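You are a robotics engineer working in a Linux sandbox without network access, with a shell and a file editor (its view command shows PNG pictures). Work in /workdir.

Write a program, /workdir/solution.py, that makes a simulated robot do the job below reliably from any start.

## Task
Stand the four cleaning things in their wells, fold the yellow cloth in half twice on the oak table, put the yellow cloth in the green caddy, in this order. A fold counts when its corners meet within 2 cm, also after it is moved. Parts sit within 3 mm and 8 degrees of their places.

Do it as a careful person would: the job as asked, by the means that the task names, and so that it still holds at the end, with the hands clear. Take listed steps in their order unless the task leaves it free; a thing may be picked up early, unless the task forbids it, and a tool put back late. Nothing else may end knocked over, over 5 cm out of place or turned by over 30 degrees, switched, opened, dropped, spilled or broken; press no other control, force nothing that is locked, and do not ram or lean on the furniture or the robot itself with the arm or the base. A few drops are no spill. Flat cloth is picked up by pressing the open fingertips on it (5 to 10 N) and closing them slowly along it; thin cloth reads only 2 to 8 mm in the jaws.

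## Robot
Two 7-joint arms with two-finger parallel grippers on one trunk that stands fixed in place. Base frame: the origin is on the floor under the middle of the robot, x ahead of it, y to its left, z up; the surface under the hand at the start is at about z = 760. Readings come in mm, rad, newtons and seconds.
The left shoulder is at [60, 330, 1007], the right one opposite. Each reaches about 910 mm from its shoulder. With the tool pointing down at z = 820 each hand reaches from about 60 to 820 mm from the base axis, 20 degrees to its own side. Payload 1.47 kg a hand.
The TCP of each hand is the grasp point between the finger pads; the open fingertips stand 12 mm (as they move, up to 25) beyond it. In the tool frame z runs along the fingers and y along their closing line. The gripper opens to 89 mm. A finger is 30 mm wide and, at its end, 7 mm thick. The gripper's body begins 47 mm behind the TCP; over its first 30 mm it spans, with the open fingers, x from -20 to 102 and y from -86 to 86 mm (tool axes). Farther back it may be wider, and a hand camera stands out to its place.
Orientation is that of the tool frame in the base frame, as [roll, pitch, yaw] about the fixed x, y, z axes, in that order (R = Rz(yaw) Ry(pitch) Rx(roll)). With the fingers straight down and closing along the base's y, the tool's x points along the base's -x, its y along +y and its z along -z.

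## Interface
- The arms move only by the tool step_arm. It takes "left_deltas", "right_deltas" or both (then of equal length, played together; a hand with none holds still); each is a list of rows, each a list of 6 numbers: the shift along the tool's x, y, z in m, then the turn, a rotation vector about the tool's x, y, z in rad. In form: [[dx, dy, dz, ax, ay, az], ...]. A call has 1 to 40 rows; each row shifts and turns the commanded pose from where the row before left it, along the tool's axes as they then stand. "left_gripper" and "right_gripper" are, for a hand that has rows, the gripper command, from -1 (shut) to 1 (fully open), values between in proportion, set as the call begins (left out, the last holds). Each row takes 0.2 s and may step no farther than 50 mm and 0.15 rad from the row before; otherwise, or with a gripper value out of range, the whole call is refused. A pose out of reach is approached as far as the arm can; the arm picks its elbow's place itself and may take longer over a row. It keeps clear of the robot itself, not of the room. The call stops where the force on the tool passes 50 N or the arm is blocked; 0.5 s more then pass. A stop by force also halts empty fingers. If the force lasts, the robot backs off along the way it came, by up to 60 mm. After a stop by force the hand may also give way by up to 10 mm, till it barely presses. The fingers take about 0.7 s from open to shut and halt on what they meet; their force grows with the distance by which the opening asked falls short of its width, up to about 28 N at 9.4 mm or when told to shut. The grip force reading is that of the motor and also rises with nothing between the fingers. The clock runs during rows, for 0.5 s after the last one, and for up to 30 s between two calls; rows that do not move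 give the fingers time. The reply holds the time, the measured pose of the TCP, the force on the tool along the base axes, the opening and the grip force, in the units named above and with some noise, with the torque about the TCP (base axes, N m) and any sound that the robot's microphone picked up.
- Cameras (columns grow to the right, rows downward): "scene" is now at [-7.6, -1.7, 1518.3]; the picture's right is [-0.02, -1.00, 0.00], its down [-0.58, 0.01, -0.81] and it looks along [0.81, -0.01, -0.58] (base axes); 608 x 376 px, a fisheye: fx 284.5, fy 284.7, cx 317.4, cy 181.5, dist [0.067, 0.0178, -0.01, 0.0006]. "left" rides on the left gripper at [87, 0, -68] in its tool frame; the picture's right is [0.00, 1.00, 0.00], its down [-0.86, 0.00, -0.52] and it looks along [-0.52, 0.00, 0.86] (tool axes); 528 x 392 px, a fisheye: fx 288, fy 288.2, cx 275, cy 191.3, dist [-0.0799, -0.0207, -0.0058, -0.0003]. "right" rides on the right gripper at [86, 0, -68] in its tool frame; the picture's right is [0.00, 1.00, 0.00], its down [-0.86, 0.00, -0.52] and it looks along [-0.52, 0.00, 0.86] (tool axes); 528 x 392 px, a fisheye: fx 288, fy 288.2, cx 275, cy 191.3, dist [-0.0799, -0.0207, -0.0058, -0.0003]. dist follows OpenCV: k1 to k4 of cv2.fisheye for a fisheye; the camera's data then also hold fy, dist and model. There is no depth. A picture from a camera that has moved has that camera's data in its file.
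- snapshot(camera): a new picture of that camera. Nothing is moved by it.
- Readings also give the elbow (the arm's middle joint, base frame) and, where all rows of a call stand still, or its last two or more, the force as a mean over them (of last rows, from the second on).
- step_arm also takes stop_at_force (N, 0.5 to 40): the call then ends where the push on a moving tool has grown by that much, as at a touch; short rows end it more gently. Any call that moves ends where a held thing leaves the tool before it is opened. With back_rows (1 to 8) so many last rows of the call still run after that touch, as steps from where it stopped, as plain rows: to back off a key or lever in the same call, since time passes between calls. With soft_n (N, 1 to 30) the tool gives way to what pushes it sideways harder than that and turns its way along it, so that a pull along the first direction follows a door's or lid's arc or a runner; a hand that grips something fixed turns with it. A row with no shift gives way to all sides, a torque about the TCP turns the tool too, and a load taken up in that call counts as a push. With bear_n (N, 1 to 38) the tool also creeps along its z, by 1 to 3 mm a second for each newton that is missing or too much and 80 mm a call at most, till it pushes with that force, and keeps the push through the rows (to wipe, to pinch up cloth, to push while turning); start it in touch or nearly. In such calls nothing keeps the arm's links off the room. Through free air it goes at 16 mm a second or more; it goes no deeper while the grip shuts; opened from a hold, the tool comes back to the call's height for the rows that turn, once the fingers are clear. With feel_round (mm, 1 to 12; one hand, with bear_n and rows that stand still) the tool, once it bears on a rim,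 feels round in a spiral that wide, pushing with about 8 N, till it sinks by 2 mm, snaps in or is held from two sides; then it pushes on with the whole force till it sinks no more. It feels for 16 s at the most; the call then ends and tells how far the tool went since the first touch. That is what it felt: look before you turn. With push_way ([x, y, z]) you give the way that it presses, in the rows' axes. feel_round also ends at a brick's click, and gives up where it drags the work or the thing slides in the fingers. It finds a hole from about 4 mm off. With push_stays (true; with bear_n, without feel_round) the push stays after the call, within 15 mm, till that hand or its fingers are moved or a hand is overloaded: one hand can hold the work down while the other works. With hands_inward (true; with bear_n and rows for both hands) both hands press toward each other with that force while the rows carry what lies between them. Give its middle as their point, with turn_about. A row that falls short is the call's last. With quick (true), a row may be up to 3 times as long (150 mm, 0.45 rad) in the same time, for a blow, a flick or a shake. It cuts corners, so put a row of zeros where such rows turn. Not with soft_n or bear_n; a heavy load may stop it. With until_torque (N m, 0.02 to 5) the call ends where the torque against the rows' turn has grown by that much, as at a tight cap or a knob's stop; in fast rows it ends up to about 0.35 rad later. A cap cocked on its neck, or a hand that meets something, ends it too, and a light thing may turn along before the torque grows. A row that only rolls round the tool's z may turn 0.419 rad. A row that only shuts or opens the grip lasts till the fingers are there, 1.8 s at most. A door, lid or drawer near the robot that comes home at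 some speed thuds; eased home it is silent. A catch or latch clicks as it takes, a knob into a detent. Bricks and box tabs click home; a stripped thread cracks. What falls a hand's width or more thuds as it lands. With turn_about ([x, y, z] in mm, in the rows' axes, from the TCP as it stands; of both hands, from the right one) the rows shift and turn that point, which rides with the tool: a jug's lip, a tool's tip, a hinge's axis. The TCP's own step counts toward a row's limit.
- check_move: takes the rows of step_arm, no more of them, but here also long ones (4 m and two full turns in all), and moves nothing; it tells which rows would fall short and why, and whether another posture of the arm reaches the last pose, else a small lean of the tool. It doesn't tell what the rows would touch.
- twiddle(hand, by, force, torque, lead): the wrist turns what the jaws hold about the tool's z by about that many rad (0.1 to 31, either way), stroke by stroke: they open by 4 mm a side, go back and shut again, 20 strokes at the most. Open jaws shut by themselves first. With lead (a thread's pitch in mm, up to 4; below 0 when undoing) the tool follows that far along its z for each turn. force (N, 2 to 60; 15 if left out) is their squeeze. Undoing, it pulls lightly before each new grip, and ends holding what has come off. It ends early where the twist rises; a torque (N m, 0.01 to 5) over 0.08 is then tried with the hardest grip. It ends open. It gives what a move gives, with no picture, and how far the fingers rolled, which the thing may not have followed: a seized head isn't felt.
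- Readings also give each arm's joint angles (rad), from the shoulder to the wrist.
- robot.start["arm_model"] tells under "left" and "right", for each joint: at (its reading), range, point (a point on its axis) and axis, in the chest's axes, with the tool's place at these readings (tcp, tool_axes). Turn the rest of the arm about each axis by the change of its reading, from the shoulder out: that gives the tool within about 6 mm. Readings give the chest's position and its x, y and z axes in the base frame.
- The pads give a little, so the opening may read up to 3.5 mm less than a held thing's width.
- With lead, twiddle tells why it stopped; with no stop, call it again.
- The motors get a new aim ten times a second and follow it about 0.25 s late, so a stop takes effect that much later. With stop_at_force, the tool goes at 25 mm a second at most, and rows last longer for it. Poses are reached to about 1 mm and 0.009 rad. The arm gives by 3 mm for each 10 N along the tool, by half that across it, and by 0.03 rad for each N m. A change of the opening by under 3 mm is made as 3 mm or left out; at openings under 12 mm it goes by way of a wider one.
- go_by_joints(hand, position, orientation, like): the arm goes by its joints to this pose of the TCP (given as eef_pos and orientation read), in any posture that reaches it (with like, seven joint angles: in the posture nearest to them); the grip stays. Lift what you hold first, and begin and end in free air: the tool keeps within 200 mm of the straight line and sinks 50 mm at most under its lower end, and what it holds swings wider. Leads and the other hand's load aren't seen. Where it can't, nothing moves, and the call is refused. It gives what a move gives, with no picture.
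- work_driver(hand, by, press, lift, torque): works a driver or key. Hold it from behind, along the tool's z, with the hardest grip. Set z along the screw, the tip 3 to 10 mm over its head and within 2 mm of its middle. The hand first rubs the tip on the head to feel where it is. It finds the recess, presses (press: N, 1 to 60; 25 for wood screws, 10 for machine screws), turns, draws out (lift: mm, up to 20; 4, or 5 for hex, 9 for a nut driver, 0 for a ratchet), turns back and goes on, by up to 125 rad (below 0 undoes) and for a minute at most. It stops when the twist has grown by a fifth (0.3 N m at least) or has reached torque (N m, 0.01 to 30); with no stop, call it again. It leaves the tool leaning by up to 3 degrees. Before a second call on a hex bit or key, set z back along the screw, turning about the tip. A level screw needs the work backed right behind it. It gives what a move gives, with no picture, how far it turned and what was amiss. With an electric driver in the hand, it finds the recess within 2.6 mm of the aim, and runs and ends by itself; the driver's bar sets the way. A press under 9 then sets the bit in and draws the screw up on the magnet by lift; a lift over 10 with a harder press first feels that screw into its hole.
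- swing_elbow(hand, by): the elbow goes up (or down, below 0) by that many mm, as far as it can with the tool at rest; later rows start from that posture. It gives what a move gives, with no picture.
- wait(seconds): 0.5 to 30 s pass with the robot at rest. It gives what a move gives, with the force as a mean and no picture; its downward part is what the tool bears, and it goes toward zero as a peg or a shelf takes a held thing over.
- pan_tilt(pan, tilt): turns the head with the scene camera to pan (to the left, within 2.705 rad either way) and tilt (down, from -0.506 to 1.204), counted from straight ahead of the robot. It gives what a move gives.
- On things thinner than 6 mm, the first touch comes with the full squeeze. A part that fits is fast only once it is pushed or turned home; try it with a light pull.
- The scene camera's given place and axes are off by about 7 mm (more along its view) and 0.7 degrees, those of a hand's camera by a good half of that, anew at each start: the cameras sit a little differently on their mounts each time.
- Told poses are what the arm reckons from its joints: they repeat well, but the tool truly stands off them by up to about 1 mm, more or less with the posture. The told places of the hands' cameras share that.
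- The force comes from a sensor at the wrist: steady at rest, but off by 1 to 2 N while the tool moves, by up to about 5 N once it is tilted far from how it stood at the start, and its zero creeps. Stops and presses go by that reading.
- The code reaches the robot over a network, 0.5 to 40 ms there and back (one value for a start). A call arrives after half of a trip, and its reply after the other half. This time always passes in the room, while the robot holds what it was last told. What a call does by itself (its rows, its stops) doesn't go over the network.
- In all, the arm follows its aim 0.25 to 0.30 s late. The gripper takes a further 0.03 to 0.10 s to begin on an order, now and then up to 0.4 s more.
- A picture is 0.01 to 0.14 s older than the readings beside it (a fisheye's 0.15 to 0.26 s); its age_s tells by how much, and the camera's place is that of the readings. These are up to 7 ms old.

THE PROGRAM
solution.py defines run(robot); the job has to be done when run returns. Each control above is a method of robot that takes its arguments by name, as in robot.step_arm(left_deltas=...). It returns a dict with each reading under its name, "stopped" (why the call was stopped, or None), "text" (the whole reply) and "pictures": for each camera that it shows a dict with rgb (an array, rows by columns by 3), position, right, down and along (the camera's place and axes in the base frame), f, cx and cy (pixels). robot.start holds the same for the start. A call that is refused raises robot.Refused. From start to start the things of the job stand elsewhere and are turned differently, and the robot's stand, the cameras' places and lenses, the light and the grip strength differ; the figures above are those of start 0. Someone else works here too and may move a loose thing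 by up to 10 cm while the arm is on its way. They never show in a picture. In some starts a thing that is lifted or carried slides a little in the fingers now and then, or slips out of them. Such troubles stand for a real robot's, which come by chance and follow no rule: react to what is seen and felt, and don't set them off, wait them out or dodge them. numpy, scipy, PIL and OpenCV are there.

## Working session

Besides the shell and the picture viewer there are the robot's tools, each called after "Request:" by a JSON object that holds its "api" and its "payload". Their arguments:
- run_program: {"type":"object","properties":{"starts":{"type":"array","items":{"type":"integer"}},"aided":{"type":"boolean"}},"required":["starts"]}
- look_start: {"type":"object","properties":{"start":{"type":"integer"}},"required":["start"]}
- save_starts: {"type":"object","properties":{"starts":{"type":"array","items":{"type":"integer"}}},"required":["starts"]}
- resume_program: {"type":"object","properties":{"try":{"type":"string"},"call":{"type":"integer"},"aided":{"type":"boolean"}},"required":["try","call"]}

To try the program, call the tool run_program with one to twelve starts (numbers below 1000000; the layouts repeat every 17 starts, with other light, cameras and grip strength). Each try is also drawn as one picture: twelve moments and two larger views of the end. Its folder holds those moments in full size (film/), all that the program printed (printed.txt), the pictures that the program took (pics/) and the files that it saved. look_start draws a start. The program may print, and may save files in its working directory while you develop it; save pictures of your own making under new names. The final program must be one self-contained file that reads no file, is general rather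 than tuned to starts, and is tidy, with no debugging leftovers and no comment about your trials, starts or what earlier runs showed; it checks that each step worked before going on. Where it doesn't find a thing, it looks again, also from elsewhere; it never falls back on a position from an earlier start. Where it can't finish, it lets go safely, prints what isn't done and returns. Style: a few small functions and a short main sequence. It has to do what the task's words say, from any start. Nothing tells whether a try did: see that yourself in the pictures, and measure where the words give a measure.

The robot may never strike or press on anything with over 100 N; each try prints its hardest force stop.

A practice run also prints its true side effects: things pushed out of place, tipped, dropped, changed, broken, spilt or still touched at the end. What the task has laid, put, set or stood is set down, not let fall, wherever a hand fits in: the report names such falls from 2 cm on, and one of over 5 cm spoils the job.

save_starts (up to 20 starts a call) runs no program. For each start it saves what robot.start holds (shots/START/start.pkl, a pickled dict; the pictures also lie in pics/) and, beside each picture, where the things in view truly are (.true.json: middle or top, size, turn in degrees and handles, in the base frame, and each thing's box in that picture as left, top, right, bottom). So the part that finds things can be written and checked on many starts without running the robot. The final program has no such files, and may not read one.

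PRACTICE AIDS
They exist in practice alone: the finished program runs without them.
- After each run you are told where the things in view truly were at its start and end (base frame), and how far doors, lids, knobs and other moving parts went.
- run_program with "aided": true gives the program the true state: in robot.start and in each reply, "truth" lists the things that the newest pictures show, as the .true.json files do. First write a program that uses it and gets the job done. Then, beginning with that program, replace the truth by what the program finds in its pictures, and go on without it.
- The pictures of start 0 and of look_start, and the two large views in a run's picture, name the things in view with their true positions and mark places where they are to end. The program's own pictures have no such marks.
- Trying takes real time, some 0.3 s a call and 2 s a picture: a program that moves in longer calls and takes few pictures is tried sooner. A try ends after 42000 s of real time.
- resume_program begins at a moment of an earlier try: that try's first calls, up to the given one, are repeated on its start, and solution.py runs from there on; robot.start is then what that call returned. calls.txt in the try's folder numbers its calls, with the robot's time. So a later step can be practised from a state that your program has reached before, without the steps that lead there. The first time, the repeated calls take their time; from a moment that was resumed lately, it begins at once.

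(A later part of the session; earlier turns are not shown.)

```bash
cd /workdir && cat src/p1.py src/p2.py
```

```text
"""Stand the cleaning things in their wells, fold the cloth twice and lay it in the caddy.

Lengths are in mm and angles in rad, in the robot's base frame. A hand pose is the vector
(x, y, z, yaw, lean x, lean y); at yaw 0 the hand's camera is on the side toward the robot.
"""
import contextlib
import copy
import itertools
from collections import namedtuple

import cv2
import numpy as np
from numpy import pi
from numpy.linalg import norm
from scipy.optimize import least_squares
from scipy.spatial.transform import Rotation

LEFT, RIGHT = BOTH = ('left', 'right')
SHOULDER = {LEFT: np.array([60., 330, 1007]), RIGHT: np.array([60., -330, 1007])}
CAMERA = np.array([87., 0, -68])     # in the tool's axes
TIP = 24.5                           # the shut fingertips, beyond the TCP
TABLE, TRAY, RIM = 760., 764., 786.  # heights of the table, the caddy's floor and its rim
WELL_ROW = -94.4                     # along the caddy, from its middle

# grip: height of the grip; well: place across the caddy; profile: (height, radius);
# marks: (height, colours seen there), the first one on the top.
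Item = namedtuple('Item', 'name grip well profile marks')
ITEMS = (
    Item('lens brush', 53, -77.2, ((0, 8.8), (1, 9), (40, 8.8), (60, 7), (72, 9.8), (80, 10.5), (87, 8.3), (90, 4.5)),
         ((88, 'dark'), (76, 'dark'), (40, 'red'), (25, 'red'), (10, 'red'))),
    Item('swab tube', 62, -36.4, ((0, 11.8), (1, 12), (74, 12), (75, 12.5), (86, 12.5), (88, 11.5)),
         ((88, 'orange'), (82, 'orange'), (68, 'white'), (40, 'white orange'), (7, 'white'))),
    Item('alcohol bottle', 56, 11.6, ((0, 13.7), (3, 15), (60, 15), (70, 9.5), (89, 9.5), (90, 9.2)),
         ((90, 'white'), (83, 'white'), (55, 'teal brown'), (30, 'teal brown'), (6, 'brown'))),
    Item('screen spray', 78, 66.4, ((0, 17.3), (2, 18), (84, 18), (92, 9.5), (114, 9.5), (116, 8.5)),
         ((116, 'blue'), (106, 'blue'), (76, 'white'), (40, 'white blue'), (7, 'white'))),
)


class Failed(Exception):
    """A step did not work."""


# ---------------------------------------------------------------- geometry

def unit(v):
    return np.asarray(v, float) / norm(v)


def angle(v):
    return np.arctan2(v[1], v[0])


def heading(a):
    return np.stack([np.cos(a), np.sin(a)], -1)


def turned(v, a):
    return np.asarray(v, float) @ np.array([heading(a), heading(a + pi / 2)])


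def wrap(a, low=-pi, period=2 * pi):
    return (a - low) % period + low


def at_height(xy, z):
    xy = np.asarray(xy, float)
    return np.concatenate([xy, (0 * xy[..., 0] + z)[..., None]], -1)


def grid(centre, half, step=1.):
    """The points of a square, indexed by x and y."""
    s = np.arange(-half, half + step / 2, step)
    return np.stack(np.meshgrid(centre[0] + s, centre[1] + s, indexing='ij'), -1)


def peak(score):
    return np.unravel_index(score.argmax(), score.shape)


# ---------------------------------------------------------------- seeing

def colour_masks(rgb):
    """Sorts pixels by their channels' ratios and by their brightness against the table's."""
    r, g, b = cv2.split(cv2.GaussianBlur(rgb, (0, 0), .8) + 2)
    wood = (g < .58 * r) & (b < .36 * g)
    light = np.maximum(r, b) / (np.median(r[wood]) if wood.any() else 90)
    g, b = g / r, b / g
    return dict(
        wood=wood, red=(g < np.where(b > .6, .45, .3)) & (b > .3), orange=(g > .35) & (g < .7) & (b > .2) & (light > .65),
        brown=(g < np.where(b < .6, 1.1, .62)) & (light < .64),
        white=(g > .57) & (g < 1.15) & (b > .62) & (b < 1.25) & (light > .5),
        dark=(g > .55) & (g < 1.2) & (b > .6) & (light < .62) & (light > .06),
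        blue=(g > .9) & (b > 1.25), teal=(g > 1.05) & (b > .8) & (b < 1.3),
        green=(g > 1.2) & (b < .9), yellow=(g > .64) & (g < 1.1) & (b < np.where(light > .62, .55, .42)))


class View:
    """A picture of a hand's camera with that camera's place."""

    def __init__(self, picture, opening):
        self.rgb = picture['rgb'].astype(np.float32)
        self.place = np.array(picture['position'], float)
        u, _, v = np.linalg.svd(np.column_stack([picture[k] for k in ('right', 'down', 'along')]))
        self.axes = u @ v
        self.focal = np.array([picture['f'], picture['fy']])
        self.centre = np.array([picture['cx'], picture['cy']])
        self.angles = np.linspace(0, 1.05, 500)
        self.radii = self.angles * np.polyval([*picture['dist'][::-1], 1], self.angles ** 2)
        rows, columns = np.indices(self.rgb.shape[:2])
        below, aside = rows - self.centre[1] - 28, abs(columns - self.centre[0])
        fingers = (aside < 16 + 1.3 * opening + .6 * below) & ((aside > 1.1 * opening - 8) | (below > 70))
        self.clear = np.uint8(~((below > 0) & fingers | (below > 105)))
        self.masks = colour_masks(self.rgb)
        smooth = cv2.GaussianBlur(self.rgb, (0, 0), .6) + 4
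        self.tone = np.dstack([smooth / smooth.sum(2, keepdims=True), .2 * np.log(smooth.sum(2))])

    def hide(self, points):
        """Leaves out what lies behind these points."""
        cv2.fillConvexPoly(self.clear, cv2.convexHull(np.int32(self.pixels(points).clip(-2000, 2000))), 0)

    def corrected(self, mount):
        """The view with the camera shifted and turned on its mount."""
        view = copy.copy(self)
        view.place = self.place + self.axes @ mount[:3]
        view.axes = self.axes @ Rotation.from_rotvec(mount[3:] / 300).as_matrix()
        return view

    def pixels(self, points):
        v = (points - self.place) @ self.axes
        r = np.hypot(v[..., 0], v[..., 1]) + 1e-9
        bent = np.interp(np.arctan2(r, v[..., 2]), self.angles, self.radii, right=9)
        return v[..., :2] * (bent / r)[..., None] * self.focal + self.centre

    def on_table(self, pixels):
        w = (pixels - self.centre) / self.focal
        r = norm(w, axis=-1, keepdims=True) + 1e-9
        a = np.interp(r, self.radii, self.angles)
        ray = np.concatenate([w * np.sin(a) / r, np.cos(a)], -1) @ self.axes.T
        return self.place[:2] + ray[..., :2] * (TABLE - self.place[2]) / ray[..., 2:]

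    def sample(self, image, points):
        """The values of an image of this view at a two-dimensional array of points."""
        return cv2.remap(np.float32(image), np.float32(self.pixels(points)), None, cv2.INTER_LINEAR)

    def colour(self, names):
        """The mask of the unhidden pixels that have one of the named colours."""
        return np.any([self.masks[name] for name in names.split()], 0) * self.clear

    def map(self, names, xy, z):
        """Where, of a grid of places at one height, the named colours are seen."""
        return self.sample(self.colour(names), at_height(xy, z))


def grain_matches(a, b, centre, half=200):
    """Pairs of pixels at which two views show the same grain of the table."""
    xy = grid(centre, half)
    bare = a.map('wood', xy, TABLE) * b.map('wood', xy, TABLE)
    grain = [v.sample(v.rgb[..., :2].sum(2), at_height(xy, TABLE)) for v in (a, b)]
    grain = [cv2.GaussianBlur(g, (0, 0), 1) / (cv2.GaussianBlur(g, (0, 0), 8) + 5) for g in grain]
    pairs = []
    for i, j in itertools.product(range(40, 2 * half - 40, 24), repeat=2):
        patch = np.s_[i - 24:i + 25, j - 24:j + 25]
        if bare[patch].mean() > .93:
            score = cv2.matchTemplate(grain[1][i - 40:i + 41, j - 40:j + 41], grain[0][patch], cv2.TM_CCOEFF_NORMED)
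            if score.max() > .7:
                pairs.append([a.pixels(at_height(xy[i, j], TABLE)),
                              b.pixels(at_height(xy[i, j] + peak(score) - 16, TABLE))])
    return np.reshape(pairs, (-1, 2, 2))


def fit_mount(views, centre):
    """The error of a camera's mount that makes its views agree on the table's grain."""
    matches = [(a, b, grain_matches(a, b, centre)) for a, b in itertools.combinations(views, 2)]

    def misfit(mount):
        apart = [a.corrected(mount).on_table(m[:, 0]) - b.corrected(mount).on_table(m[:, 1]) for a, b, m in matches]
        return np.concatenate([np.concatenate(apart).ravel(), mount / 4])
    return least_squares(misfit, np.zeros(6), loss='soft_l1', f_scale=.7).x


def edge_strength(view, points, normals, weights, shifts):
    """For each shift of an outline, how strongly the picture changes across it."""
    points = points + at_height(shifts.reshape(-1, 1, 2), 0)
    inner, outer = (view.sample(view.rgb, points + at_height(side * normals, 0)) for side in (-.7, .7))
    change = np.sqrt(norm((inner - outer) * [.6, .8, 1.4], axis=2) + 4)
    return (change @ weights).reshape(shifts.shape[:-1])


def silhouette(view, item, foot):
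    """Points and outward normals of the outline that an upright item shows to a view."""
    height, radius = np.transpose(item.profile)
    z = np.unique(np.r_[np.arange(0, height[-1], 2.), height])
    r, z = np.interp(z, height, radius), z + foot[2]
    scale = (view.place[2] - foot[2]) / (view.place[2] - z)
    middles, radii = (foot - view.place)[:2] * scale[:, None], r * scale
    around = heading(np.linspace(0, 2 * pi, 72, endpoint=False))
    rings = middles[:, None] + radii[:, None, None] * around
    ring, k = np.nonzero((norm(rings[:, :, None] - middles, axis=3) > radii - .02).all(2))
    return at_height(foot[:2] + r[ring, None] * around[k], z[ring]), around[k]


def radius_of(item, height):
    return np.interp(height, *np.transpose(item.profile))


def width_of(item):
    return 2 * item.profile[1][1]


def likeness(view, item, xy, base):
    """For a grid of places, how well a view shows the item's colours there, set off from both sides."""
    toward = view.place[:2] - xy
    toward /= norm(toward, axis=2, keepdims=True) + 1e-9
    aside, marks = turned(toward, pi / 2), []
    for k, (z, names) in enumerate(item.marks):
        r = radius_of(item, z)
        front = xy + (k > 0) * r * toward
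        on, *beside = (view.sample(view.tone, at_height(front + side * max(r + 7, 15) * aside, base + z))
                       for side in (0, 1, -1))
        contrast = norm(beside - on, axis=3).min(0)
        mark = view.map(names, front, base + z) * (contrast / .14).clip(0, 1)
        marks.append(.6 * mark + .4 * cv2.dilate(mark, None))
    ground = np.maximum(*(view.map('wood orange', xy + side * aside, base) for side in (26, -26)))
    return cv2.GaussianBlur(marks[0] ** .5 * np.mean(marks[1:], 0) ** 1.5 * (1 + np.maximum(ground, base > TABLE)) / 2, (0, 0), 1)


def fit_item(views, item, foot, up_to=120, half=8):
    """The foot of an upright item, refined on its outline up to a height."""
    for shifts in (grid((0, 0), half, .8), grid((0, 0), 1.2, .1)):
        outlines = [silhouette(view, item, foot) for view in views]
        strength = sum(edge_strength(view, points, normals, points[:, 2] < foot[2] + up_to, shifts)
                       for view, (points, normals) in zip(views, outlines))
        foot = foot + at_height(shifts[peak(strength)], 0)
    return foot


def find_item(views, item, centre, half, caddy):
    """The foot of an item that stands on the table or in the tray within a square, or None."""
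    xy = grid(centre, half, 2)
    base = np.where(caddy.covers(xy), TRAY, TABLE)
    scores = [likeness(view, item, xy, base) * ~caddy.on_foam(xy) for view in views]
    best = peak(np.sum(np.power(scores, 3), 0))
    seen = [view for view, score in zip(views, scores) if score[best] > .42]
    return fit_item(seen, item, at_height(xy[best], base[best])) if seen else None


def colour_bands(view, item, tcp, heights):
    """How the colour changes along the held item, for each of the heights at which it may be gripped."""
    z = item.profile[-1][0] - np.arange(4, 62)
    front = at_height(tcp[:2] + np.outer(radius_of(item, z), unit((view.place - tcp)[:2])), tcp[2] + z)
    return np.diff(view.sample(cv2.blur(view.tone, (15, 3)), front - np.outer(heights, [0, 0, 1])[:, None]), axis=1)


def grip_height(view, item, tcp, bands):
    """The height at which the item is held now; it may have slid in the jaws since it showed these bands."""
    heights = item.grip + np.arange(-4, 42, .5)
    return heights[(bands * colour_bands(view, item, tcp, heights)).sum((1, 2)).argmax()]


def lying_parts(item, way):
    """Weights, on a grid around a lying item's grip, for its shape against its surroundings, its cap and its body."""
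    length = item.profile[-1][0]
    z, aside = np.moveaxis(turned(grid((0, 0), 90, 2), -way) + [item.grip, 0], -1, 0)
    out = np.maximum(abs(aside) - radius_of(item, z), abs(z - length / 2) - length / 2)
    inside, around, cap, body = (np.float32(part / part.sum()) for part in (
        out < 0, (out > 1) & (out < 8), (out < -2) & (z > length - 14), (out < -2) & (z < 55)))
    return inside - around, cap, body


def find_fallen(views, item, centre, half, caddy):
    """Where within a square an item lies on its side, by its grip, and which way its top points; or None."""
    def share(masks, points):
        seen = sum(view.sample(view.clear, points) for view in views)
        return sum(view.sample(mask * view.clear, points) for view, mask in zip(views, masks)) / np.maximum(seen, 1)
    things = [1 - (view.colour('green yellow') | view.masks['wood'] & ~view.masks['orange']) for view in views]
    dark, cap, body = ([view.colour(names) for view in views] for names in ('dark', item.marks[0][1], item.marks[3][1]))
    xy, ways, scores = grid(centre, half + 90, 2), np.arange(0, 2 * pi, .08), 0
    for base in (TRAY, RIM - 4):
        points = at_height(xy, base + width_of(item) / 2)
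        images = share(things, points) - share(dark, points) * caddy.on_foam(xy), share(cap, points), share(body, points)
        fits = np.array([[cv2.matchTemplate(*pair, cv2.TM_CCORR) for pair in zip(images, lying_parts(item, way))] for way in ways])
        scores = np.maximum(scores, fits[:, 0] * (fits[:, 1] / .8).clip(0, 1) * (fits[:, 2] / .5).clip(0, 1))
    k, i, j = peak(scores)
    return (grid(centre, half, 2)[i, j], ways[k]) if scores[k, i, j] > .56 else None


class Caddy(namedtuple('Caddy', 'middle yaw')):
    """The caddy's place; its yaw points from the wells to the tray."""

    def point(self, along, across=0.):
        return self.middle + turned(np.stack(np.broadcast_arrays(along, across), -1), self.yaw)

    def well(self, item):
        return self.point(WELL_ROW, item.well)

    def covers(self, xy):
        return (abs(turned(xy - self.middle, -self.yaw)) < [126, 96]).all(-1)

    def on_foam(self, xy):
        return self.covers(xy) & ((xy - self.middle) @ heading(self.yaw) < -66)

    def walls(self):
        s = np.linspace(-1, 1, 40)
        return np.concatenate([self.point(u, 94 * s) for u in (-124, -66, 124)] + [self.point(124 * s, v) for v in (-94, 94)])

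    def outline(self):
        """Points and outward normals of the wells' mouths and of the foam around them."""
        around, s = heading(np.linspace(0, 2 * pi, 48, endpoint=False)), np.linspace(-.85, .85, 24)
        points = [self.well(item) + (width_of(item) / 2 + .5) * around for item in ITEMS]
        normals = [around] * len(ITEMS)
        for side in (-1, 1):
            points += [self.point(WELL_ROW + 28.4 * side, 92 * s), self.point(WELL_ROW + 28 * s, 92.4 * side)]
            normals += [heading(self.yaw + a + 0 * s) for a in (0, pi / 2)]
        return at_height(np.concatenate(points), RIM), np.concatenate(normals)


def fit_caddy(views, caddy, half):
    """The caddy's place, refined on the edges that the views show."""
    for half, step in ((half, 1), (1.6, .2)):
        shifts, points = grid((0, 0), half, step), caddy.outline()[0]
        seen = [view.sample(cv2.erode(view.clear, np.ones((9, 9))), points[None])[0] for view in views]
        turns = [Caddy(caddy.point(WELL_ROW) - WELL_ROW * heading(yaw), yaw)
                 for yaw in caddy.yaw + np.arange(-4, 5) * step / 90]
        strength = np.array([sum(edge_strength(view, *c.outline(), weights, shifts)
                                 for view, weights in zip(views, seen)) for c in turns])
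        k, i, j = peak(strength)
        caddy = Caddy(turns[k].middle + shifts[i, j], turns[k].yaw)
    return caddy


def find_caddy(views, centre, half, yaws=np.arange(0, 2 * pi, .05)):
    """The caddy with its middle within a square, or None. A part of it may be hidden."""
    xy, local = grid(centre, half + 172, 4), grid((0, 0), 172, 4)
    green, dark, yellow = (np.mean([v.map(c, xy, RIM) for v in views], 0) for c in ('green', 'dark', 'yellow'))
    foreign = np.mean([v.sample(v.clear, at_height(xy, RIM)) for v in views], 0) - green - dark - yellow
    scores = []
    for yaw in yaws:
        inside, foam = Caddy(0, yaw).covers(local), Caddy(0, yaw).on_foam(local)
        parts = ((green, 2. * (inside & ~foam) - 1), (dark, .5 * foam), (foreign, -1. * inside))
        scores.append(sum(cv2.matchTemplate(seen, np.float32(part), cv2.TM_CCORR) for seen, part in parts))
    k, i, j = peak(np.array(scores))
    if scores[k][i, j] < 400:
        return None
    return fit_caddy(views, Caddy(grid(centre, half, 4)[i, j], yaws[k]), 11)


# ---------------------------------------------------------------- moving

def pose(point, yaw, lean=(0, 0)):
    return np.array([*point, yaw, *lean], float)


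ACROSS = -1.5 * pi  # the yaw that closes along x with the camera on the right
PARKED = {LEFT: (pose((470, 130, 1000), ACROSS), [-.4, .2, .9, 1.8, -.1, 1.3, -1]),
          RIGHT: (pose((540, -560, 1000), -pi), [.3, .4, -.9, 1.6, .3, 1.3, -.6])}


def tool_axes(q):
    leaning = Rotation.from_rotvec([q[5], -q[4], 0]) * Rotation.from_rotvec([0, 0, q[3]])
    return leaning.as_matrix() @ np.diag([-1., 1, -1])


def pose_of(point, axes, near):
    """The pose with these tool axes, its yaw within half a turn of `near`."""
    lean = axes[:2, 2] / (norm(axes[:2, 2]) + 1e-12) * np.arccos(np.clip(-axes[2, 2], -1, 1))
    return pose(point, wrap(-angle(tool_axes(pose(point, 0, lean)).T @ axes[:, 0]), near - pi), lean)


def raised(q, by):
    return q + [0, 0, by, 0, 0, 0]


def azimuth(hand, point):
    return angle(point[:2] - SHOULDER[hand][:2])


def stretch_of(hand, q):
    """How far the wrist is from the shoulder; the arm allows 645 mm."""
    z = tool_axes(q)[:, 2]
    wrist = q[:3] - 247 * z - SHOULDER[hand]
    return np.hypot(wrist @ z, norm(wrist - (wrist @ z) * z) - 76)


def reaching(hand, point, yaw, lean=(0, 0), part=(0, 0, 0), limit=625):
    """The pose that brings a part of the tool to a point, leaning outward if the arm needs it."""
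    for extra in np.arange(0, 1, .02):
        q = pose(point, yaw, lean + extra * heading(azimuth(hand, point)))
        q[:3] -= tool_axes(q) @ part
        if stretch_of(hand, q) < limit:
            break
    return q


class Arms:
    """The robot with its newest readings. A goal is a dict of poses by hand."""

    def __init__(self, robot):
        self.robot, self.state = robot, robot.start
        self.mounts = {hand: np.zeros(6) for hand in BOTH}

    def read(self, hand, name):
        return np.array(self.state[f'{hand}_{name}'], float)

    def pose(self, hand):
        point = self.read(hand, 'eef_pos')
        roll = self.read(hand, 'joint angles')[6] * (1 if hand == LEFT else -1)
        axes = Rotation.from_euler('xyz', self.read(hand, 'orientation')).as_matrix()
        return pose_of(point, axes, azimuth(hand, point) + roll - pi)

    def step(self, rows, opening=None, **options):
        """Plays rows, given by hand, and returns why they were stopped, or None."""
        for hand in rows:
            options[hand + '_deltas'] = np.array(rows[hand], float).tolist()
            if opening is not None:
                options[hand + '_gripper'] = float(np.clip(opening / 44.4 - 1, -1, 1))
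        self.state = self.robot.step_arm(**options)
        return self.state['stopped']

    def stay(self, hands, count=1, **options):
        return self.step({hand: np.zeros((count, 6)) for hand in hands}, **options)

    def attempt(self, *goals, stride=45, **options):
        """Moves straight from goal to goal and returns why that was stopped, or None."""
        hands = list(goals[0])
        way = [np.array([self.pose(hand) for hand in hands])]
        for goal in goals:
            change = np.array([goal[hand] for hand in hands]) - way[-1]
            count = max(1, *norm(change[:, :3], axis=1) / stride, *norm(change[:, 3:], axis=1) / .125)
            way += list(np.linspace(way[-1], way[-1] + change, int(np.ceil(count)) + 1)[1:])
        rows = np.array([[[*tool_axes(a).T @ (b - a)[:3] / 1000,
                           *Rotation.from_matrix(tool_axes(a).T @ tool_axes(b)).as_rotvec()]
                          for a, b in zip(before, after)] for before, after in zip(way, way[1:])])
        for first in range(0, len(rows), 40):
            if self.step(dict(zip(hands, rows[first:first + 40].swapaxes(0, 1))), **options):
                break
        return self.state['stopped']

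    def move(self, *goals, **options):
        """Moves through the goals and makes sure of the last one."""
        for way in (goals, goals[-1:]):
            stopped = self.attempt(*way, **options)
            if stopped and 'left the tool' in stopped:
                stopped = self.attempt(*way, **options)
            if stopped:
                raise Failed(f'the arm was stopped ({stopped})')
            short = max(norm((self.pose(hand) - q)[:3]) for hand, q in goals[-1].items())
            if short < 12:
                return
        raise Failed('a place is out of reach')

    def lift(self, hands, by, **options):
        poses = {hand: raised(self.pose(hand), by) for hand in hands}
        self.move({hand: reaching(hand, q[:3], q[3], q[4:], limit=642) for hand, q in poses.items()}, **options)

    def park(self, hand):
        """Takes a hand aside and gives its arm a posture that is far from the joints' ends."""
        q, joints = PARKED[hand]
        orientation = Rotation.from_matrix(tool_axes(q)).as_euler('xyz').tolist()
        with contextlib.suppress(Failed):
            self.move({hand: q})
        with contextlib.suppress(self.robot.Refused):
            self.state = self.robot.go_by_joints(hand=hand, position=q[:3].tolist(), orientation=orientation, like=joints)

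    def look(self, hand):
        self.robot.wait(seconds=.5)
        picture = self.robot.snapshot(camera=hand)['pictures'][hand]
        return View(picture, self.read(hand, 'grip_width')).corrected(self.mounts[hand])


def viewpoint(hand, xy, z, yaw):
    """The pose whose camera looks nearly straight down from this place."""
    return reaching(hand, at_height(xy, z), yaw, -.4 * heading(yaw), CAMERA)


def survey(arms):
    """Looks over the table from four sides with each hand and calibrates the cameras on that."""
    views = {hand: [] for hand in BOTH}
    arms.lift(BOTH, 60, opening=0)
    for x, y, yaw in ((540, 260, -.5), (590, 230, -pi / 2), (620, 320, -pi), (590, 370, -1.45 * pi)):
        arms.move({LEFT: viewpoint(LEFT, (x, y), 1150, yaw), RIGHT: viewpoint(RIGHT, (x, y - 600), 1150, yaw)})
        for hand in BOTH:
            views[hand].append(arms.look(hand))
    for hand in BOTH:
        arms.mounts[hand] = fit_mount(views[hand], (640, SHOULDER[hand][1] * .9))
    return [view.corrected(arms.mounts[hand]) for hand in BOTH for view in views[hand]]
```

```bash
cd /workdir && cat src/p3.py src/p6.py
```

```text
# ---------------------------------------------------------------- the cleaning things

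CRUISE = 920  # a height that clears all four things with room to spare
LOOKOUTS = tuple(itertools.product((520, 700), (420, 220, 20)))


class Bench:
    """What has been seen of the table: its front edge, left side and bare part, the caddy, the items and the cloth."""

    def __init__(self, arms):
        self.arms = arms
        self.edge = self.side = self.bare = self.lane = self.cloth = self.view = self.caddy = self.feet = None

    def look_over(self):
        views = survey(self.arms)
        self.arms.park(RIGHT)
        self.arms.park(LEFT)
        self.edge = table_edge(views, (450, -230), 220, 0)[0]
        self.side = table_edge(views, (self.edge + 160, 450), 220, -pi / 2)[1]
        self.bare = bare_strips(views, self.edge)
        self.cloth = (self.edge + 160, -250)
        self.caddy = find_caddy(views, (580, 100), 260) or self.search_caddy()
        self.feet = {item: find_item(views[:4], item, (620, 300), 320, self.caddy) for item in ITEMS}

    def look_down(self, xy, z=1110, yaw=-pi):
        """Looks down on a place with the left hand, from nearer to its shoulder if it would have to lean far."""
        while norm(viewpoint(LEFT, xy, z, yaw)[4:] + .4 * heading(yaw)) > .4:
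            xy = xy - 10 * heading(azimuth(LEFT, xy))
        self.arms.move({LEFT: viewpoint(LEFT, xy, z, yaw)}, opening=0)
        return self.arms.look(LEFT)

    def search_caddy(self):
        for place in LOOKOUTS:
            caddy = find_caddy([self.look_down(place)], place, 220)
            if caddy:
                return caddy
        raise Failed('the caddy is nowhere to be seen')

    def follow_caddy(self, view, doubt=6):
        """Notes where the caddy is now and tells whether it has been moved."""
        before = self.caddy
        found = find_caddy([view], before.middle, 120, before.yaw + np.arange(-10, 11) * .05) or before
        moved = norm(found.point(WELL_ROW) - before.point(WELL_ROW)) > 20
        if moved or doubt:
            self.caddy = found if moved else fit_caddy([view], before, doubt)
        return moved

    def look_at_caddy(self, yaw=ACROSS):
        view = self.look_down(self.caddy.point(0), yaw=yaw)
        self.follow_caddy(view)
        return view

    def others(self, item):
        return {other: foot for other, foot in self.feet.items() if other != item and foot is not None}

    def worth(self, item, q):
        """How good a pose is for holding the item, by the room among the others, the reach and the wrist's turn."""
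        turn = abs(q[3] + pi - azimuth(LEFT, q))
        excess = max(0, 100 * (turn - 2.8), *(stretch_of(LEFT, raised(q, by)) - 638 for by in (0, 60)))
        return room_for_hand(q, width_of(item) + 20, self.others(item)) - 3 * excess - 2 * turn

    def best_grip(self, item, xy, z, lean):
        """The best of the poses in which the left hand holds the item at this place with this lean."""
        yaws = azimuth(LEFT, xy) - pi + np.linspace(-2.4, 2.4, 33)
        return max((slanted(xy, z, yaw, lean) for yaw in yaws), key=lambda q: self.worth(item, q))


def slanted(xy, z, yaw, lean):
    """The pose that leans about its closing line, so that its camera rises."""
    return pose((*xy[:2], z), yaw, -lean * heading(yaw))


def room_for_hand(q, opening, feet):
    """The gap that the hand and its line of sight, coming down to this pose, leave to the items on these feet."""
    gaps = [25]
    for item, foot in feet.items():
        axis = foot + np.outer(np.arange(item.profile[-1][0], -100, -8), [0, 0, 1])
        x, y, z = ((axis - q[:3]) @ tool_axes(q)).T
        across = abs(y) - np.interp(-z, [-25, 0, 40], [opening / 2 + 10, opening / 2 + 25, 86])
        along = np.maximum(-20 - x, x - np.where(z < -38, 105, 20))
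        gaps.extend((np.hypot(across.clip(0), along.clip(0)) - width_of(item) / 2)[z < 35])
        gaps.append(np.hypot(x[0] - np.clip(x[0], 0, 60), y[0]) / 2)
    return min(gaps)


def above(q, z):
    """The pose at another height, drawn in toward the left shoulder if the arm needs it."""
    q = raised(q, z - q[2])
    while stretch_of(LEFT, q) > 638:
        q[:2] -= 3 * heading(azimuth(LEFT, q))
    return q


def holds_item(arms):
    return arms.read(LEFT, 'grip_width') > 10


def touch_down(arms, q, **options):
    """Lowers the left hand from above till it touches, and tells whether that is at this pose."""
    arms.move({LEFT: above(q, CRUISE + 30)}, **options)
    if not arms.attempt({LEFT: above(q, q[2] + 28)}, stride=5, stop_at_force=5):
        arms.attempt({LEFT: raised(q, -8)}, stride=2.5, stop_at_force=3)
    return arms.pose(LEFT)[2] < q[2] + 8


def rise(arms):
    q = arms.pose(LEFT)
    arms.move({LEFT: above(q, q[2] + 60)}, {LEFT: above(q, CRUISE + 30)}, stride=25)


def close_on(arms, item, arrived):
    """Shuts the jaws if the hand has arrived, and tells whether the item is between them; if not, withdraws."""
    if arrived:
        arms.stay([LEFT], opening=0)
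        if abs(arms.read(LEFT, 'grip_width') - width_of(item) + 1) < 3:
            return True
        arms.stay([LEFT], opening=width_of(item) + 20)
    rise(arms)
    return False


def set_down(arms, item, q):
    touch_down(arms, q)
    arms.stay([LEFT], opening=width_of(item) + 20)
    rise(arms)


def carry_over(arms, item, start, end):
    """Grips a lying item in one pose and sets it down in another. Tells whether it could be gripped."""
    if not close_on(arms, item, touch_down(arms, start, opening=width_of(item) + 20)):
        return False
    rise(arms)
    set_down(arms, item, end)
    return True


def over_fallen(bench, xy, yaw, lean=0):
    """The pose with the fingertips on the table or the tray's floor at this place."""
    floor = TRAY if bench.caddy.covers(xy) else TABLE
    return slanted(xy, floor + TIP * np.cos(lean) + 15 * np.sin(abs(lean)), wrap(yaw, azimuth(LEFT, xy) - 2 * pi), lean)


def raise_fallen(bench, item, xy, way):
    """Takes the next of three steps: the item is rolled clear, laid into the tray and set on its foot by a slanting hand."""
    def room(q):
        walls = abs(turned(bench.caddy.walls() - q[:2], -q[3])) - [17, width_of(item) / 2 + 19]
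        return min(bench.worth(item, q), walls.max(1).min()) - 8 * norm(q[4:])

    def transfer(xy):
        options = [(over_fallen(bench, xy + turned((along, aside), way), way + flip, lean),
                    over_fallen(bench, tray + along * heading(ready), ready + flip, lean))
                   for flip, lean, along, aside in itertools.product((0, pi), (0, .25, -.25, .5), (-28, 0), (0, -5, 5))]
        return max(((min(map(room, poses)), poses) for poses in options), key=lambda option: option[0])

    def rolling(toward):
        return [raised(over_fallen(bench, xy + on * heading(toward), toward + pi), width_of(item) - 4) for on in (-8, 30)]

    def gain(toward):
        there = xy + 25 * heading(toward)
        brink = min(32, there[0] - bench.edge, bench.side - there[1])
        return transfer(there)[0] + 2 * brink + min(5, *(bench.worth(item, q) for q in rolling(toward)))
    arms, tray = bench.arms, bench.caddy.point(40)
    ready = max(azimuth(LEFT, tray) - pi + np.array([-1.5, -1.1, -.7, .7, 1.1, 1.5]),
                key=lambda yaw: bench.worth(item, over_fallen(bench, tray, yaw, 1)) + yaw / 2)
    gap, poses = transfer(xy)
    if norm(xy - tray) < 25 and abs(wrap(way - ready)) < .3:
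        carry_over(arms, item, over_fallen(bench, xy, way, 1), bench.best_grip(item, tray, TRAY + item.grip, 1 - pi / 2))
        arms.park(LEFT)
    elif gap < -1 or not carry_over(arms, item, *poses):
        start, end = rolling(max(np.arange(0, 2 * pi, .4), key=gain))
        touch_down(arms, start, opening=0)
        arms.attempt({LEFT: raised(end, arms.pose(LEFT)[2] - end[2])}, stride=4, bear_n=6)
        rise(arms)


def look_for(bench, item, place):
    """Looks from three sides. Returns where the item is, or None, and which way it points if it lies."""
    views = [bench.look_down(place + 75 * heading(yaw), yaw=yaw) for yaw in (ACROSS, -pi, -pi / 2)]
    for view, (other, foot) in itertools.product(views, bench.others(item).items()):
        view.hide(silhouette(view, other, foot)[0])
    return find_fallen(views, item, place, 180, bench.caddy) or (find_item(views, item, place, 180, bench.caddy), None)


def locate(bench, item):
    """Searches for an item, from where the hand is, and stands it up if it has fallen. Returns its foot."""
    places = [bench.arms.pose(LEFT)[:2], *LOOKOUTS]
    for _ in range(24):
        place = places.pop(0)
        found, way = look_for(bench, item, place)
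        if found is not None and norm(found[:2] - SHOULDER[LEFT][:2]) < 820:
            if norm(found[:2] - place) > 100:
                places.insert(0, found[:2])
            elif way is None:
                return found
            else:
                bench.look_at_caddy(-pi)
                raise_fallen(bench, item, found, way)
                places = [found, bench.caddy.point(40), *LOOKOUTS]
        if not places:
            raise Failed(f'the {item.name} is nowhere to be seen')
    raise Failed(f'the {item.name} cannot be stood up')


def pick_item(bench, item):
    """Grips the item where it stands now and lifts it. Returns the hand's lean and the item's colour bands."""
    def grips(lean):
        return [bench.best_grip(item, xy, z + item.grip, lean) for xy, z in ((foot, foot[2]), (bench.caddy.well(item), TRAY))]
    arms = bench.arms
    for _ in range(6):
        if bench.feet[item] is None:
            bench.feet[item] = locate(bench, item)
        foot = bench.feet[item]
        lean = max((0, .15, .3, .45), key=lambda lean: sum(bench.worth(item, q) for q in grips(lean)) - 30 * lean)
        grip = grips(lean)[0]
        arms.move({LEFT: above(grip, CRUISE)}, opening=width_of(item) + 20)
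        bench.feet[item] = seen = find_item([arms.look(LEFT)], item, foot, 120, bench.caddy)
        if seen is None or norm(seen - foot) > 8:
            continue
        grip[:3] += seen - foot
        arms.move({LEFT: above(grip, seen[2] + item.profile[-1][0] + 35)})
        if close_on(arms, item, not arms.attempt({LEFT: grip}, stride=5, stop_at_force=8)):
            view, tcp = arms.look(LEFT), arms.pose(LEFT)[:3]
            arms.move({LEFT: raised(grip, 40)}, {LEFT: above(grip, CRUISE + item.grip)}, stride=30)
            if holds_item(arms):
                return lean, colour_bands(view, item, tcp, [tcp[2] - seen[2]])
    raise Failed(f'the {item.name} cannot be picked up')


def insert_item(bench, item, lean, bands):
    """Lowers the held item into its well, aiming by one picture of both, and lets go. Tells whether that worked.

    An item that does not go in is stood in the tray, to be gripped anew.
    """
    arms, hang = bench.arms, np.array([0, 0, item.grip])

    def carrying(xy, z):
        return {LEFT: above(slanted(xy[:2] + hang[:2], 0, yaw, lean), z + hang[2])}

    def look_past_item(doubt):
        view, tcp = arms.look(LEFT), arms.pose(LEFT)[:3]
        foot = fit_item([view], item, tcp - [*hang[:2], grip_height(view, item, tcp, bands)], 25, doubt - 2)
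        view.hide(silhouette(view, item, foot)[0])
        return bench.follow_caddy(view, doubt), tcp - foot

    for miss in ((0, 0), (0, 0), (1, 0), (0, -1), (-1, 1)):
        yaw = bench.best_grip(item, bench.caddy.well(item), TRAY + item.grip, lean)[3]
        arms.move(carrying(bench.caddy.point(-40), CRUISE))
        hang = look_past_item(6)[1]
        if not holds_item(arms):
            return False
        arms.attempt(*(carrying(bench.caddy.well(item), z) for z in (CRUISE, RIM + 14)), stride=30)
        moved, hang = look_past_item(2)
        aim = bench.caddy.well(item) + turned(miss, yaw)
        if holds_item(arms) and not moved and norm(arms.pose(LEFT)[:2] - aim) < 30:
            deepest = max(TRAY - 5, RIM + 31 - hang[2])  # keeps the fingertips off the rim
            arms.attempt(carrying(aim, RIM + 8), carrying(aim, deepest), stride=2.5, stop_at_force=4)
            if arms.pose(LEFT)[2] < TRAY + hang[2] + 6:
                arms.stay([LEFT], opening=width_of(item) + 14)
                rise(arms)
                return True
        arms.move(carrying(arms.pose(LEFT), CRUISE))
    set_down(arms, item, bench.best_grip(item, bench.caddy.point(40), TRAY + item.grip, lean))
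    return False


def in_well(bench, item, enough):
    """Tells whether the item is seen in its well from any, or all, of three sides."""
    views = (bench.look_at_caddy(yaw) for yaw in (-pi, ACROSS, -pi / 2))
    return enough(likeness(view, item, grid(bench.caddy.well(item), 12, 2), TRAY).max() > .27 for view in views)


def stand_item(bench, item):
    for _ in range(4):
        seated = insert_item(bench, item, *pick_item(bench, item))
        if in_well(bench, item, any if seated else all):
            bench.feet[item] = at_height(bench.caddy.well(item), TRAY)
            return
        bench.feet[item] = None
    raise Failed(f'the {item.name} does not stay in its well')


def stand_items(bench):
    """Stands the items in their wells, from the well nearest to the left shoulder outward."""
    for item in sorted(ITEMS, key=lambda item: norm(bench.caddy.well(item) - SHOULDER[LEFT][:2])):
        stand_item(bench, item)
    bench.arms.park(LEFT)


# ---------------------------------------------------------------- the job

STEPS = (('finding the things', Bench.look_over),
         ('standing the cleaning things in their wells', stand_items),
         ('spreading the cloth', spread),
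         ('the first fold', fold_once),
         ('the second fold', fold_again),
         ('putting the cloth in the caddy', put_in_caddy))


def let_go(bench):
    """Sets down on the table whatever the hands still hold, and lifts them."""
    arms = bench.arms
    poses = {hand: arms.pose(hand) for hand in BOTH
             if arms.read(hand, 'grip_width') > 1.2 and arms.read(hand, 'gripper_force') > 12}
    if poses:
        inward = max(max(0, bench.edge + 40 - q[0]) * (q[2] > CRUISE) for q in poses.values())
        over = {hand: q + [inward, 0, 0, 0, 0, 0] for hand, q in poses.items()}
        arms.attempt(over)
        arms.attempt({hand: raised(q, TABLE + 8 - tips_of(q)[2]) for hand, q in over.items()}, stride=15, stop_at_force=4)
        arms.stay(poses, opening=55)
    for hand in BOTH:
        arms.attempt({hand: raised(arms.pose(hand), max(0, 980 - arms.pose(hand)[2]))})


def run(robot):
    bench = Bench(Arms(robot))
    for k, (_, step) in enumerate(STEPS):
        try:
            step(bench)
        except (Failed, robot.Refused) as trouble:
            print(f'Not done: {", ".join(name for name, _ in STEPS[k:])} ({trouble}).')
            let_go(bench)
            return
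    print('Done.')
```

```bash
cd /workdir && cat src/p2.py | head -5; diff old/src_084/p1.py src/p1.py; diff old/src_084/p3.py src/p3.py; cat dev/x9.py dev/shim.py; cat dev/t76.py
```

```text
# ---------------------------------------------------------------- moving

def pose(point, yaw, lean=(0, 0)):
10c10
<     """What has been seen of the table: its front edge, its bare part, the caddy, the items' feet and the cloth."""
---
>     """What has been seen of the table: its front edge, left side and bare part, the caddy, the items and the cloth."""
14c14
<         self.edge = self.bare = self.lane = self.cloth = self.view = self.caddy = self.feet = None
---
>         self.edge = self.side = self.bare = self.lane = self.cloth = self.view = self.caddy = self.feet = None
20c20,21
<         self.edge = front_edge(views)
---
>         self.edge = table_edge(views, (450, -230), 220, 0)[0]
>         self.side = table_edge(views, (self.edge + 160, 450), 220, -pi / 2)[1]
151,152c152,154
<         options = [(over_fallen(bench, xy, way + flip, lean), over_fallen(bench, tray, ready + flip, lean))
<                    for flip in (0, pi) for lean in (0, .25, -.25, .5)]
---
>         options = [(over_fallen(bench, xy + turned((along, aside), way), way + flip, lean),
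>                     over_fallen(bench, tray + along * heading(ready), ready + flip, lean))
>                    for flip, lean, along, aside in itertools.product((0, pi), (0, .25, -.25, .5), (-28, 0), (0, -5, 5))]
159c161,163
<         return transfer(xy + 25 * heading(toward))[0] + min(5, *(bench.worth(item, q) for q in rolling(toward)))
---
>         there = xy + 25 * heading(toward)
>         brink = min(32, there[0] - bench.edge, bench.side - there[1])
>         return transfer(there)[0] + 2 * brink + min(5, *(bench.worth(item, q) for q in rolling(toward)))
167c171
<     elif gap < -3 or not carry_over(arms, item, *poses):
---
>     elif gap < -1 or not carry_over(arms, item, *poses):
_CLOTH=('overlook','fetch_heap','take_corner','pinch','spread','fold_once','square_up','scoop','fold_again','put_in_caddy','draw_taut','slide','pinch_middles','smooth_flap','flatten','check_tray')
_watch('fit_mount','pick_item','insert_item','in_well','stand_items','fetch_heap','is_pleated','pinch','pinch_middles','spread','fold_once','square_up','scoop','fold_again','put_in_caddy','draw_taut','slide','cloth_lane','check_fold','let_go','has_flap','smooth_flap','flatten','check_tray')
STEPS=tuple((n,globals().get(f.__name__,f)) for n,f in STEPS)
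if globals().get('_NOITEMS'): STEPS=STEPS[:1]+STEPS[2:]
_r0=_r
def _r(x):
    if isinstance(x,np.ndarray) and x.size>12: return '.'
    if isinstance(x,np.bool_): return bool(x)
    return _r0(x)
_tr=_truth
def _truth(n,a):
    t=_tr('overlook',a) if n=='put_in_caddy' else _tr(n,a)
    return t+(['w',_S['s']['left_grip_width'],_S['s']['right_grip_width']] if n in('pinch','scoop','draw_taut') else [])
_p=pinch
def pinch(arms,places,*w):
    o0=np.array(_T['yellow cloth']['own_corners'])[:,:2]
    r=_p(arms,places,*w)
    if len(places)==2:
        o=np.array(_T['yellow cloth']['own_corners'])[:,:2]; L=[]
        for h,i in((LEFT,0),(RIGHT,1)):
            q=arms.pose(h); e=heading(q[3]+pi/2); e*=np.sign(e[0]); L+=[(tips_of(q)[:2]-o[i])@e]
        log('   legs',L,'aim',[(tips_of(places[h])[:2]-o0[i])@-heading(places[h][3]+pi/2) for i,h in enumerate(BOTH)],'act',[(tips_of(arms.pose(h))[:2]-o0[i])@-heading(places[h][3]+pi/2) for i,h in enumerate(BOTH)])
    return r
_st=Arms.stay
def _stay(self,hands,count=1,**o):
    r=_st(self,hands,count,**o)
    if o=={'opening':0}: log('   shut',self.read(LEFT,'grip_width'),self.read(LEFT,'gripper_force'))
    return r
Arms.stay=_stay
_fc=Bench.follow_caddy
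def _follow(self,*a):
    r=_fc(self,*a); t=_T.get('green caddy')
    if t and (r or self.view is not None): log('   follow',r,self.caddy.middle-t['centre'][:2],wrap(self.caddy.yaw-np.radians(t['yaw'])))
    return r
Bench.follow_caddy=_follow
_run=run
def _body(robot):
    _run(robot); log('FINAL',*_tr('overlook',[]),_tr('caddy',[]))
def run(robot): _main(robot,_body)
_mv2=Arms.move
def _move2(self,*g,**o):
    r=_mv2(self,*g,**o)
    if any(f.name=='lay_in_tray' for f in traceback.extract_stack()):
        log('   lay',_T['green caddy']['centre'][:2],_T['green caddy']['yaw'],self.read(LEFT,'contact_force'))
        if o.get('stride')==18: self.look(LEFT)
    return r
Arms.move=_move2
# items only; the bottle, and by chance the others, are let fall once, to exercise the recovery
STEPS=STEPS[:2]; _rng=np.random.default_rng(); _dropped=set(); _ins=insert_item
def insert_item(bench,item,lean,bands):
    first=item not in _dropped; _dropped.add(item)
    if not first or (item is not ITEMS[2] and _rng.uniform()>.2): return _ins(bench,item,lean,bands)
    a=bench.arms; q=a.pose(LEFT); yaw=bench.best_grip(item,bench.caddy.well(item),TRAY+item.grip,lean)[3]
    g=above(slanted(bench.caddy.point(-40),0,yaw,lean),CRUISE+item.grip); s=_rng.uniform(-.3,.9)
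    if s<0: a.move({LEFT:raised(q,s*300)}); a.attempt({LEFT:q},opening=width_of(item)+6)
    else: a.move({LEFT:q+s*(g-q)}); a.attempt({LEFT:q+(s+.1)*(g-q)},opening=width_of(item)+6)
    a.stay([LEFT],4,opening=0); log('DROP',item,round(s,2),a.pose(LEFT)[:3]); return False
_watch('look_for','carry_over','locate','raise_fallen')


# ======== development shim
import time, traceback, json, pickle, warnings
warnings.simplefilter('ignore')
_LOG = open('log.txt', 'w'); _T = {}; _S = {'calls': 0, 'pics': [], 't0': time.time(), 'stack': []}
def _r(x):
    if isinstance(x, (np.ndarray, float, np.floating)): return np.round(x, 2 if np.max(np.abs(x), initial=0) < 10 else 1).tolist()
    if isinstance(x, Item): return x.name
    if isinstance(x, (tuple, list)): return [_r(y) for y in x]
    if isinstance(x, dict): return {_r(k): _r(v) for k, v in x.items()}
    return x if isinstance(x, (str, int, bool, type(None))) else '.'
def log(*a): print(*[_r(x) for x in a], file=_LOG, flush=True)
class _Spy:
    def __init__(s, r): s.r = r; s.start = r.start; s.Refused = r.Refused; s.note(r.start)
    def note(s, rep):
        for x in rep.get('truth') or []: _T[x['name'] + ('T' if 'top' in x else '')] = x
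        if 'left_eef_pos' in rep: _S['s'] = rep
    def __getattr__(s, n):
        def f(**k):
            rep = getattr(s.r, n)(**k); s.note(rep); _S['calls'] += 1
            if n == 'snapshot':
                _S['pics'].append(dict(call=_S['calls'], cam=k['camera'], where=[f.name for f in traceback.extract_stack()[:-1] if 'solution' in f.filename and f.name not in ('g', 'run', 'look')],
                    state={a: b for a, b in _S['s'].items() if a.startswith(('left_', 'right_'))}, truth={a: b for a, b in _T.items() if a in _KEEP}))
                json.dump(_S['pics'], open('pics.json', 'w'))
            elif rep.get('stopped') or 'feel_round' in k:
                log('   ! call', _S['calls'], [a for a in k if not a.endswith(('deltas', 'gripper'))], (rep.get("stopped") or "")[:110].replace("the force on the tool changed by as much as was asked; the commanded pose now li","touch"), *_hands([h for h in BOTH if h + '_deltas' in k]), rep['text'][:260] if 'feel_round' in k else '')
            return rep
        return f
_KEEP = [i.name for i in ITEMS] + ['green caddy', 'yellow cloth']
def _hands(hs=BOTH):
    s = _S['s']; return [f"{h[0]}{np.round(s[h+'_eef_pos'],1).tolist()} F{s[h+'_contact_force']} w{s[h+'_grip_width']}" for h in hs]
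def _truth(name, a):
    it = [x for x in a if isinstance(x, Item)]
    if it and it[0].name in _T:
        t = _T[it[0].name]; return ['T', t['centre'], t.get('tilt')]
    if 'caddy' in name and 'green caddy' in _T: return ['T', _T['green caddy']['centre'][:2], round(np.radians(_T['green caddy']['yaw']) % (2 * pi), 3)]
    c = _T.get('yellow cloth')
    if c and name in _CLOTH:
        o = np.array(c['own_corners']); return ['T', o.astype(int).tolist(), 'gaps', [round(float(norm(o[i] - o[j]))) for i, j in ((0, 3), (1, 2), (0, 1), (2, 3))], 'max', round(float(norm(o[:, None] - o, axis=2).max())), c['lies_open']]
    return []
_CLOTH = ()
def _watch(*names):
    for name in names:
        def make(f, name):
            def g(*a, **k):
                try: r = f(*a, **k)
                except Exception as e:
                    log('XX', name, repr(e)[:160], 'line', [t.lineno for t in traceback.extract_tb(e.__traceback__) if t.name != 'g'], *_hands(), *_truth(name, a), 'c', _S['calls']); raise
                log(name, *[x for x in a if isinstance(x, (Item, str))], '->', r, *_truth(name, a), 'c', _S['calls'], 't', _S['s']['t']); return r
            return g
        if name in globals(): globals()[name] = make(globals()[name], name)
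def _main(robot, body):
    try: body(_Spy(robot))
    except Exception: log('EXC', [l.strip() for l in traceback.format_exc().splitlines() if 'line' in l or l[0] != ' '][-4:])
    log('END t', _S['s']['t'], 'wall', round(time.time() - _S['t0']))
_mv=Arms.move
def _move(self,*g,**o):
    try: return _mv(self,*g,**o)
    except Failed as e:
        if 'reach' in str(e):
            log('   SHORT',g[-1],{h:self.pose(h) for h in g[-1]},[self.state[h+'_joint angles'] for h in g[-1]],self.state['text'][:200])
            st=self.step; self.step=lambda rows,**k:log('   CHECK',self.robot.check_move(**{h+'_deltas':rows[h].tolist() for h in rows})['text'][:900])
            self.attempt(g[-1]); self.step=st
        raise
Arms.move=_move
import pickle
res=pickle.load(open('/tmp/res75.pkl','rb')); print(len(res),sum(r['true'] for r in res))
for k in ('now','b25','b+','b+5','foam'):
    print(k)
    for n in sorted({r['name'] for r in res}):
        print('  ',n[:4],'true',sorted(r[k][0] for r in res if r['name']==n and r['true'])[:9],'false',sorted((r[k][1] for r in res if r['name']==n),reverse=True)[:5])
```

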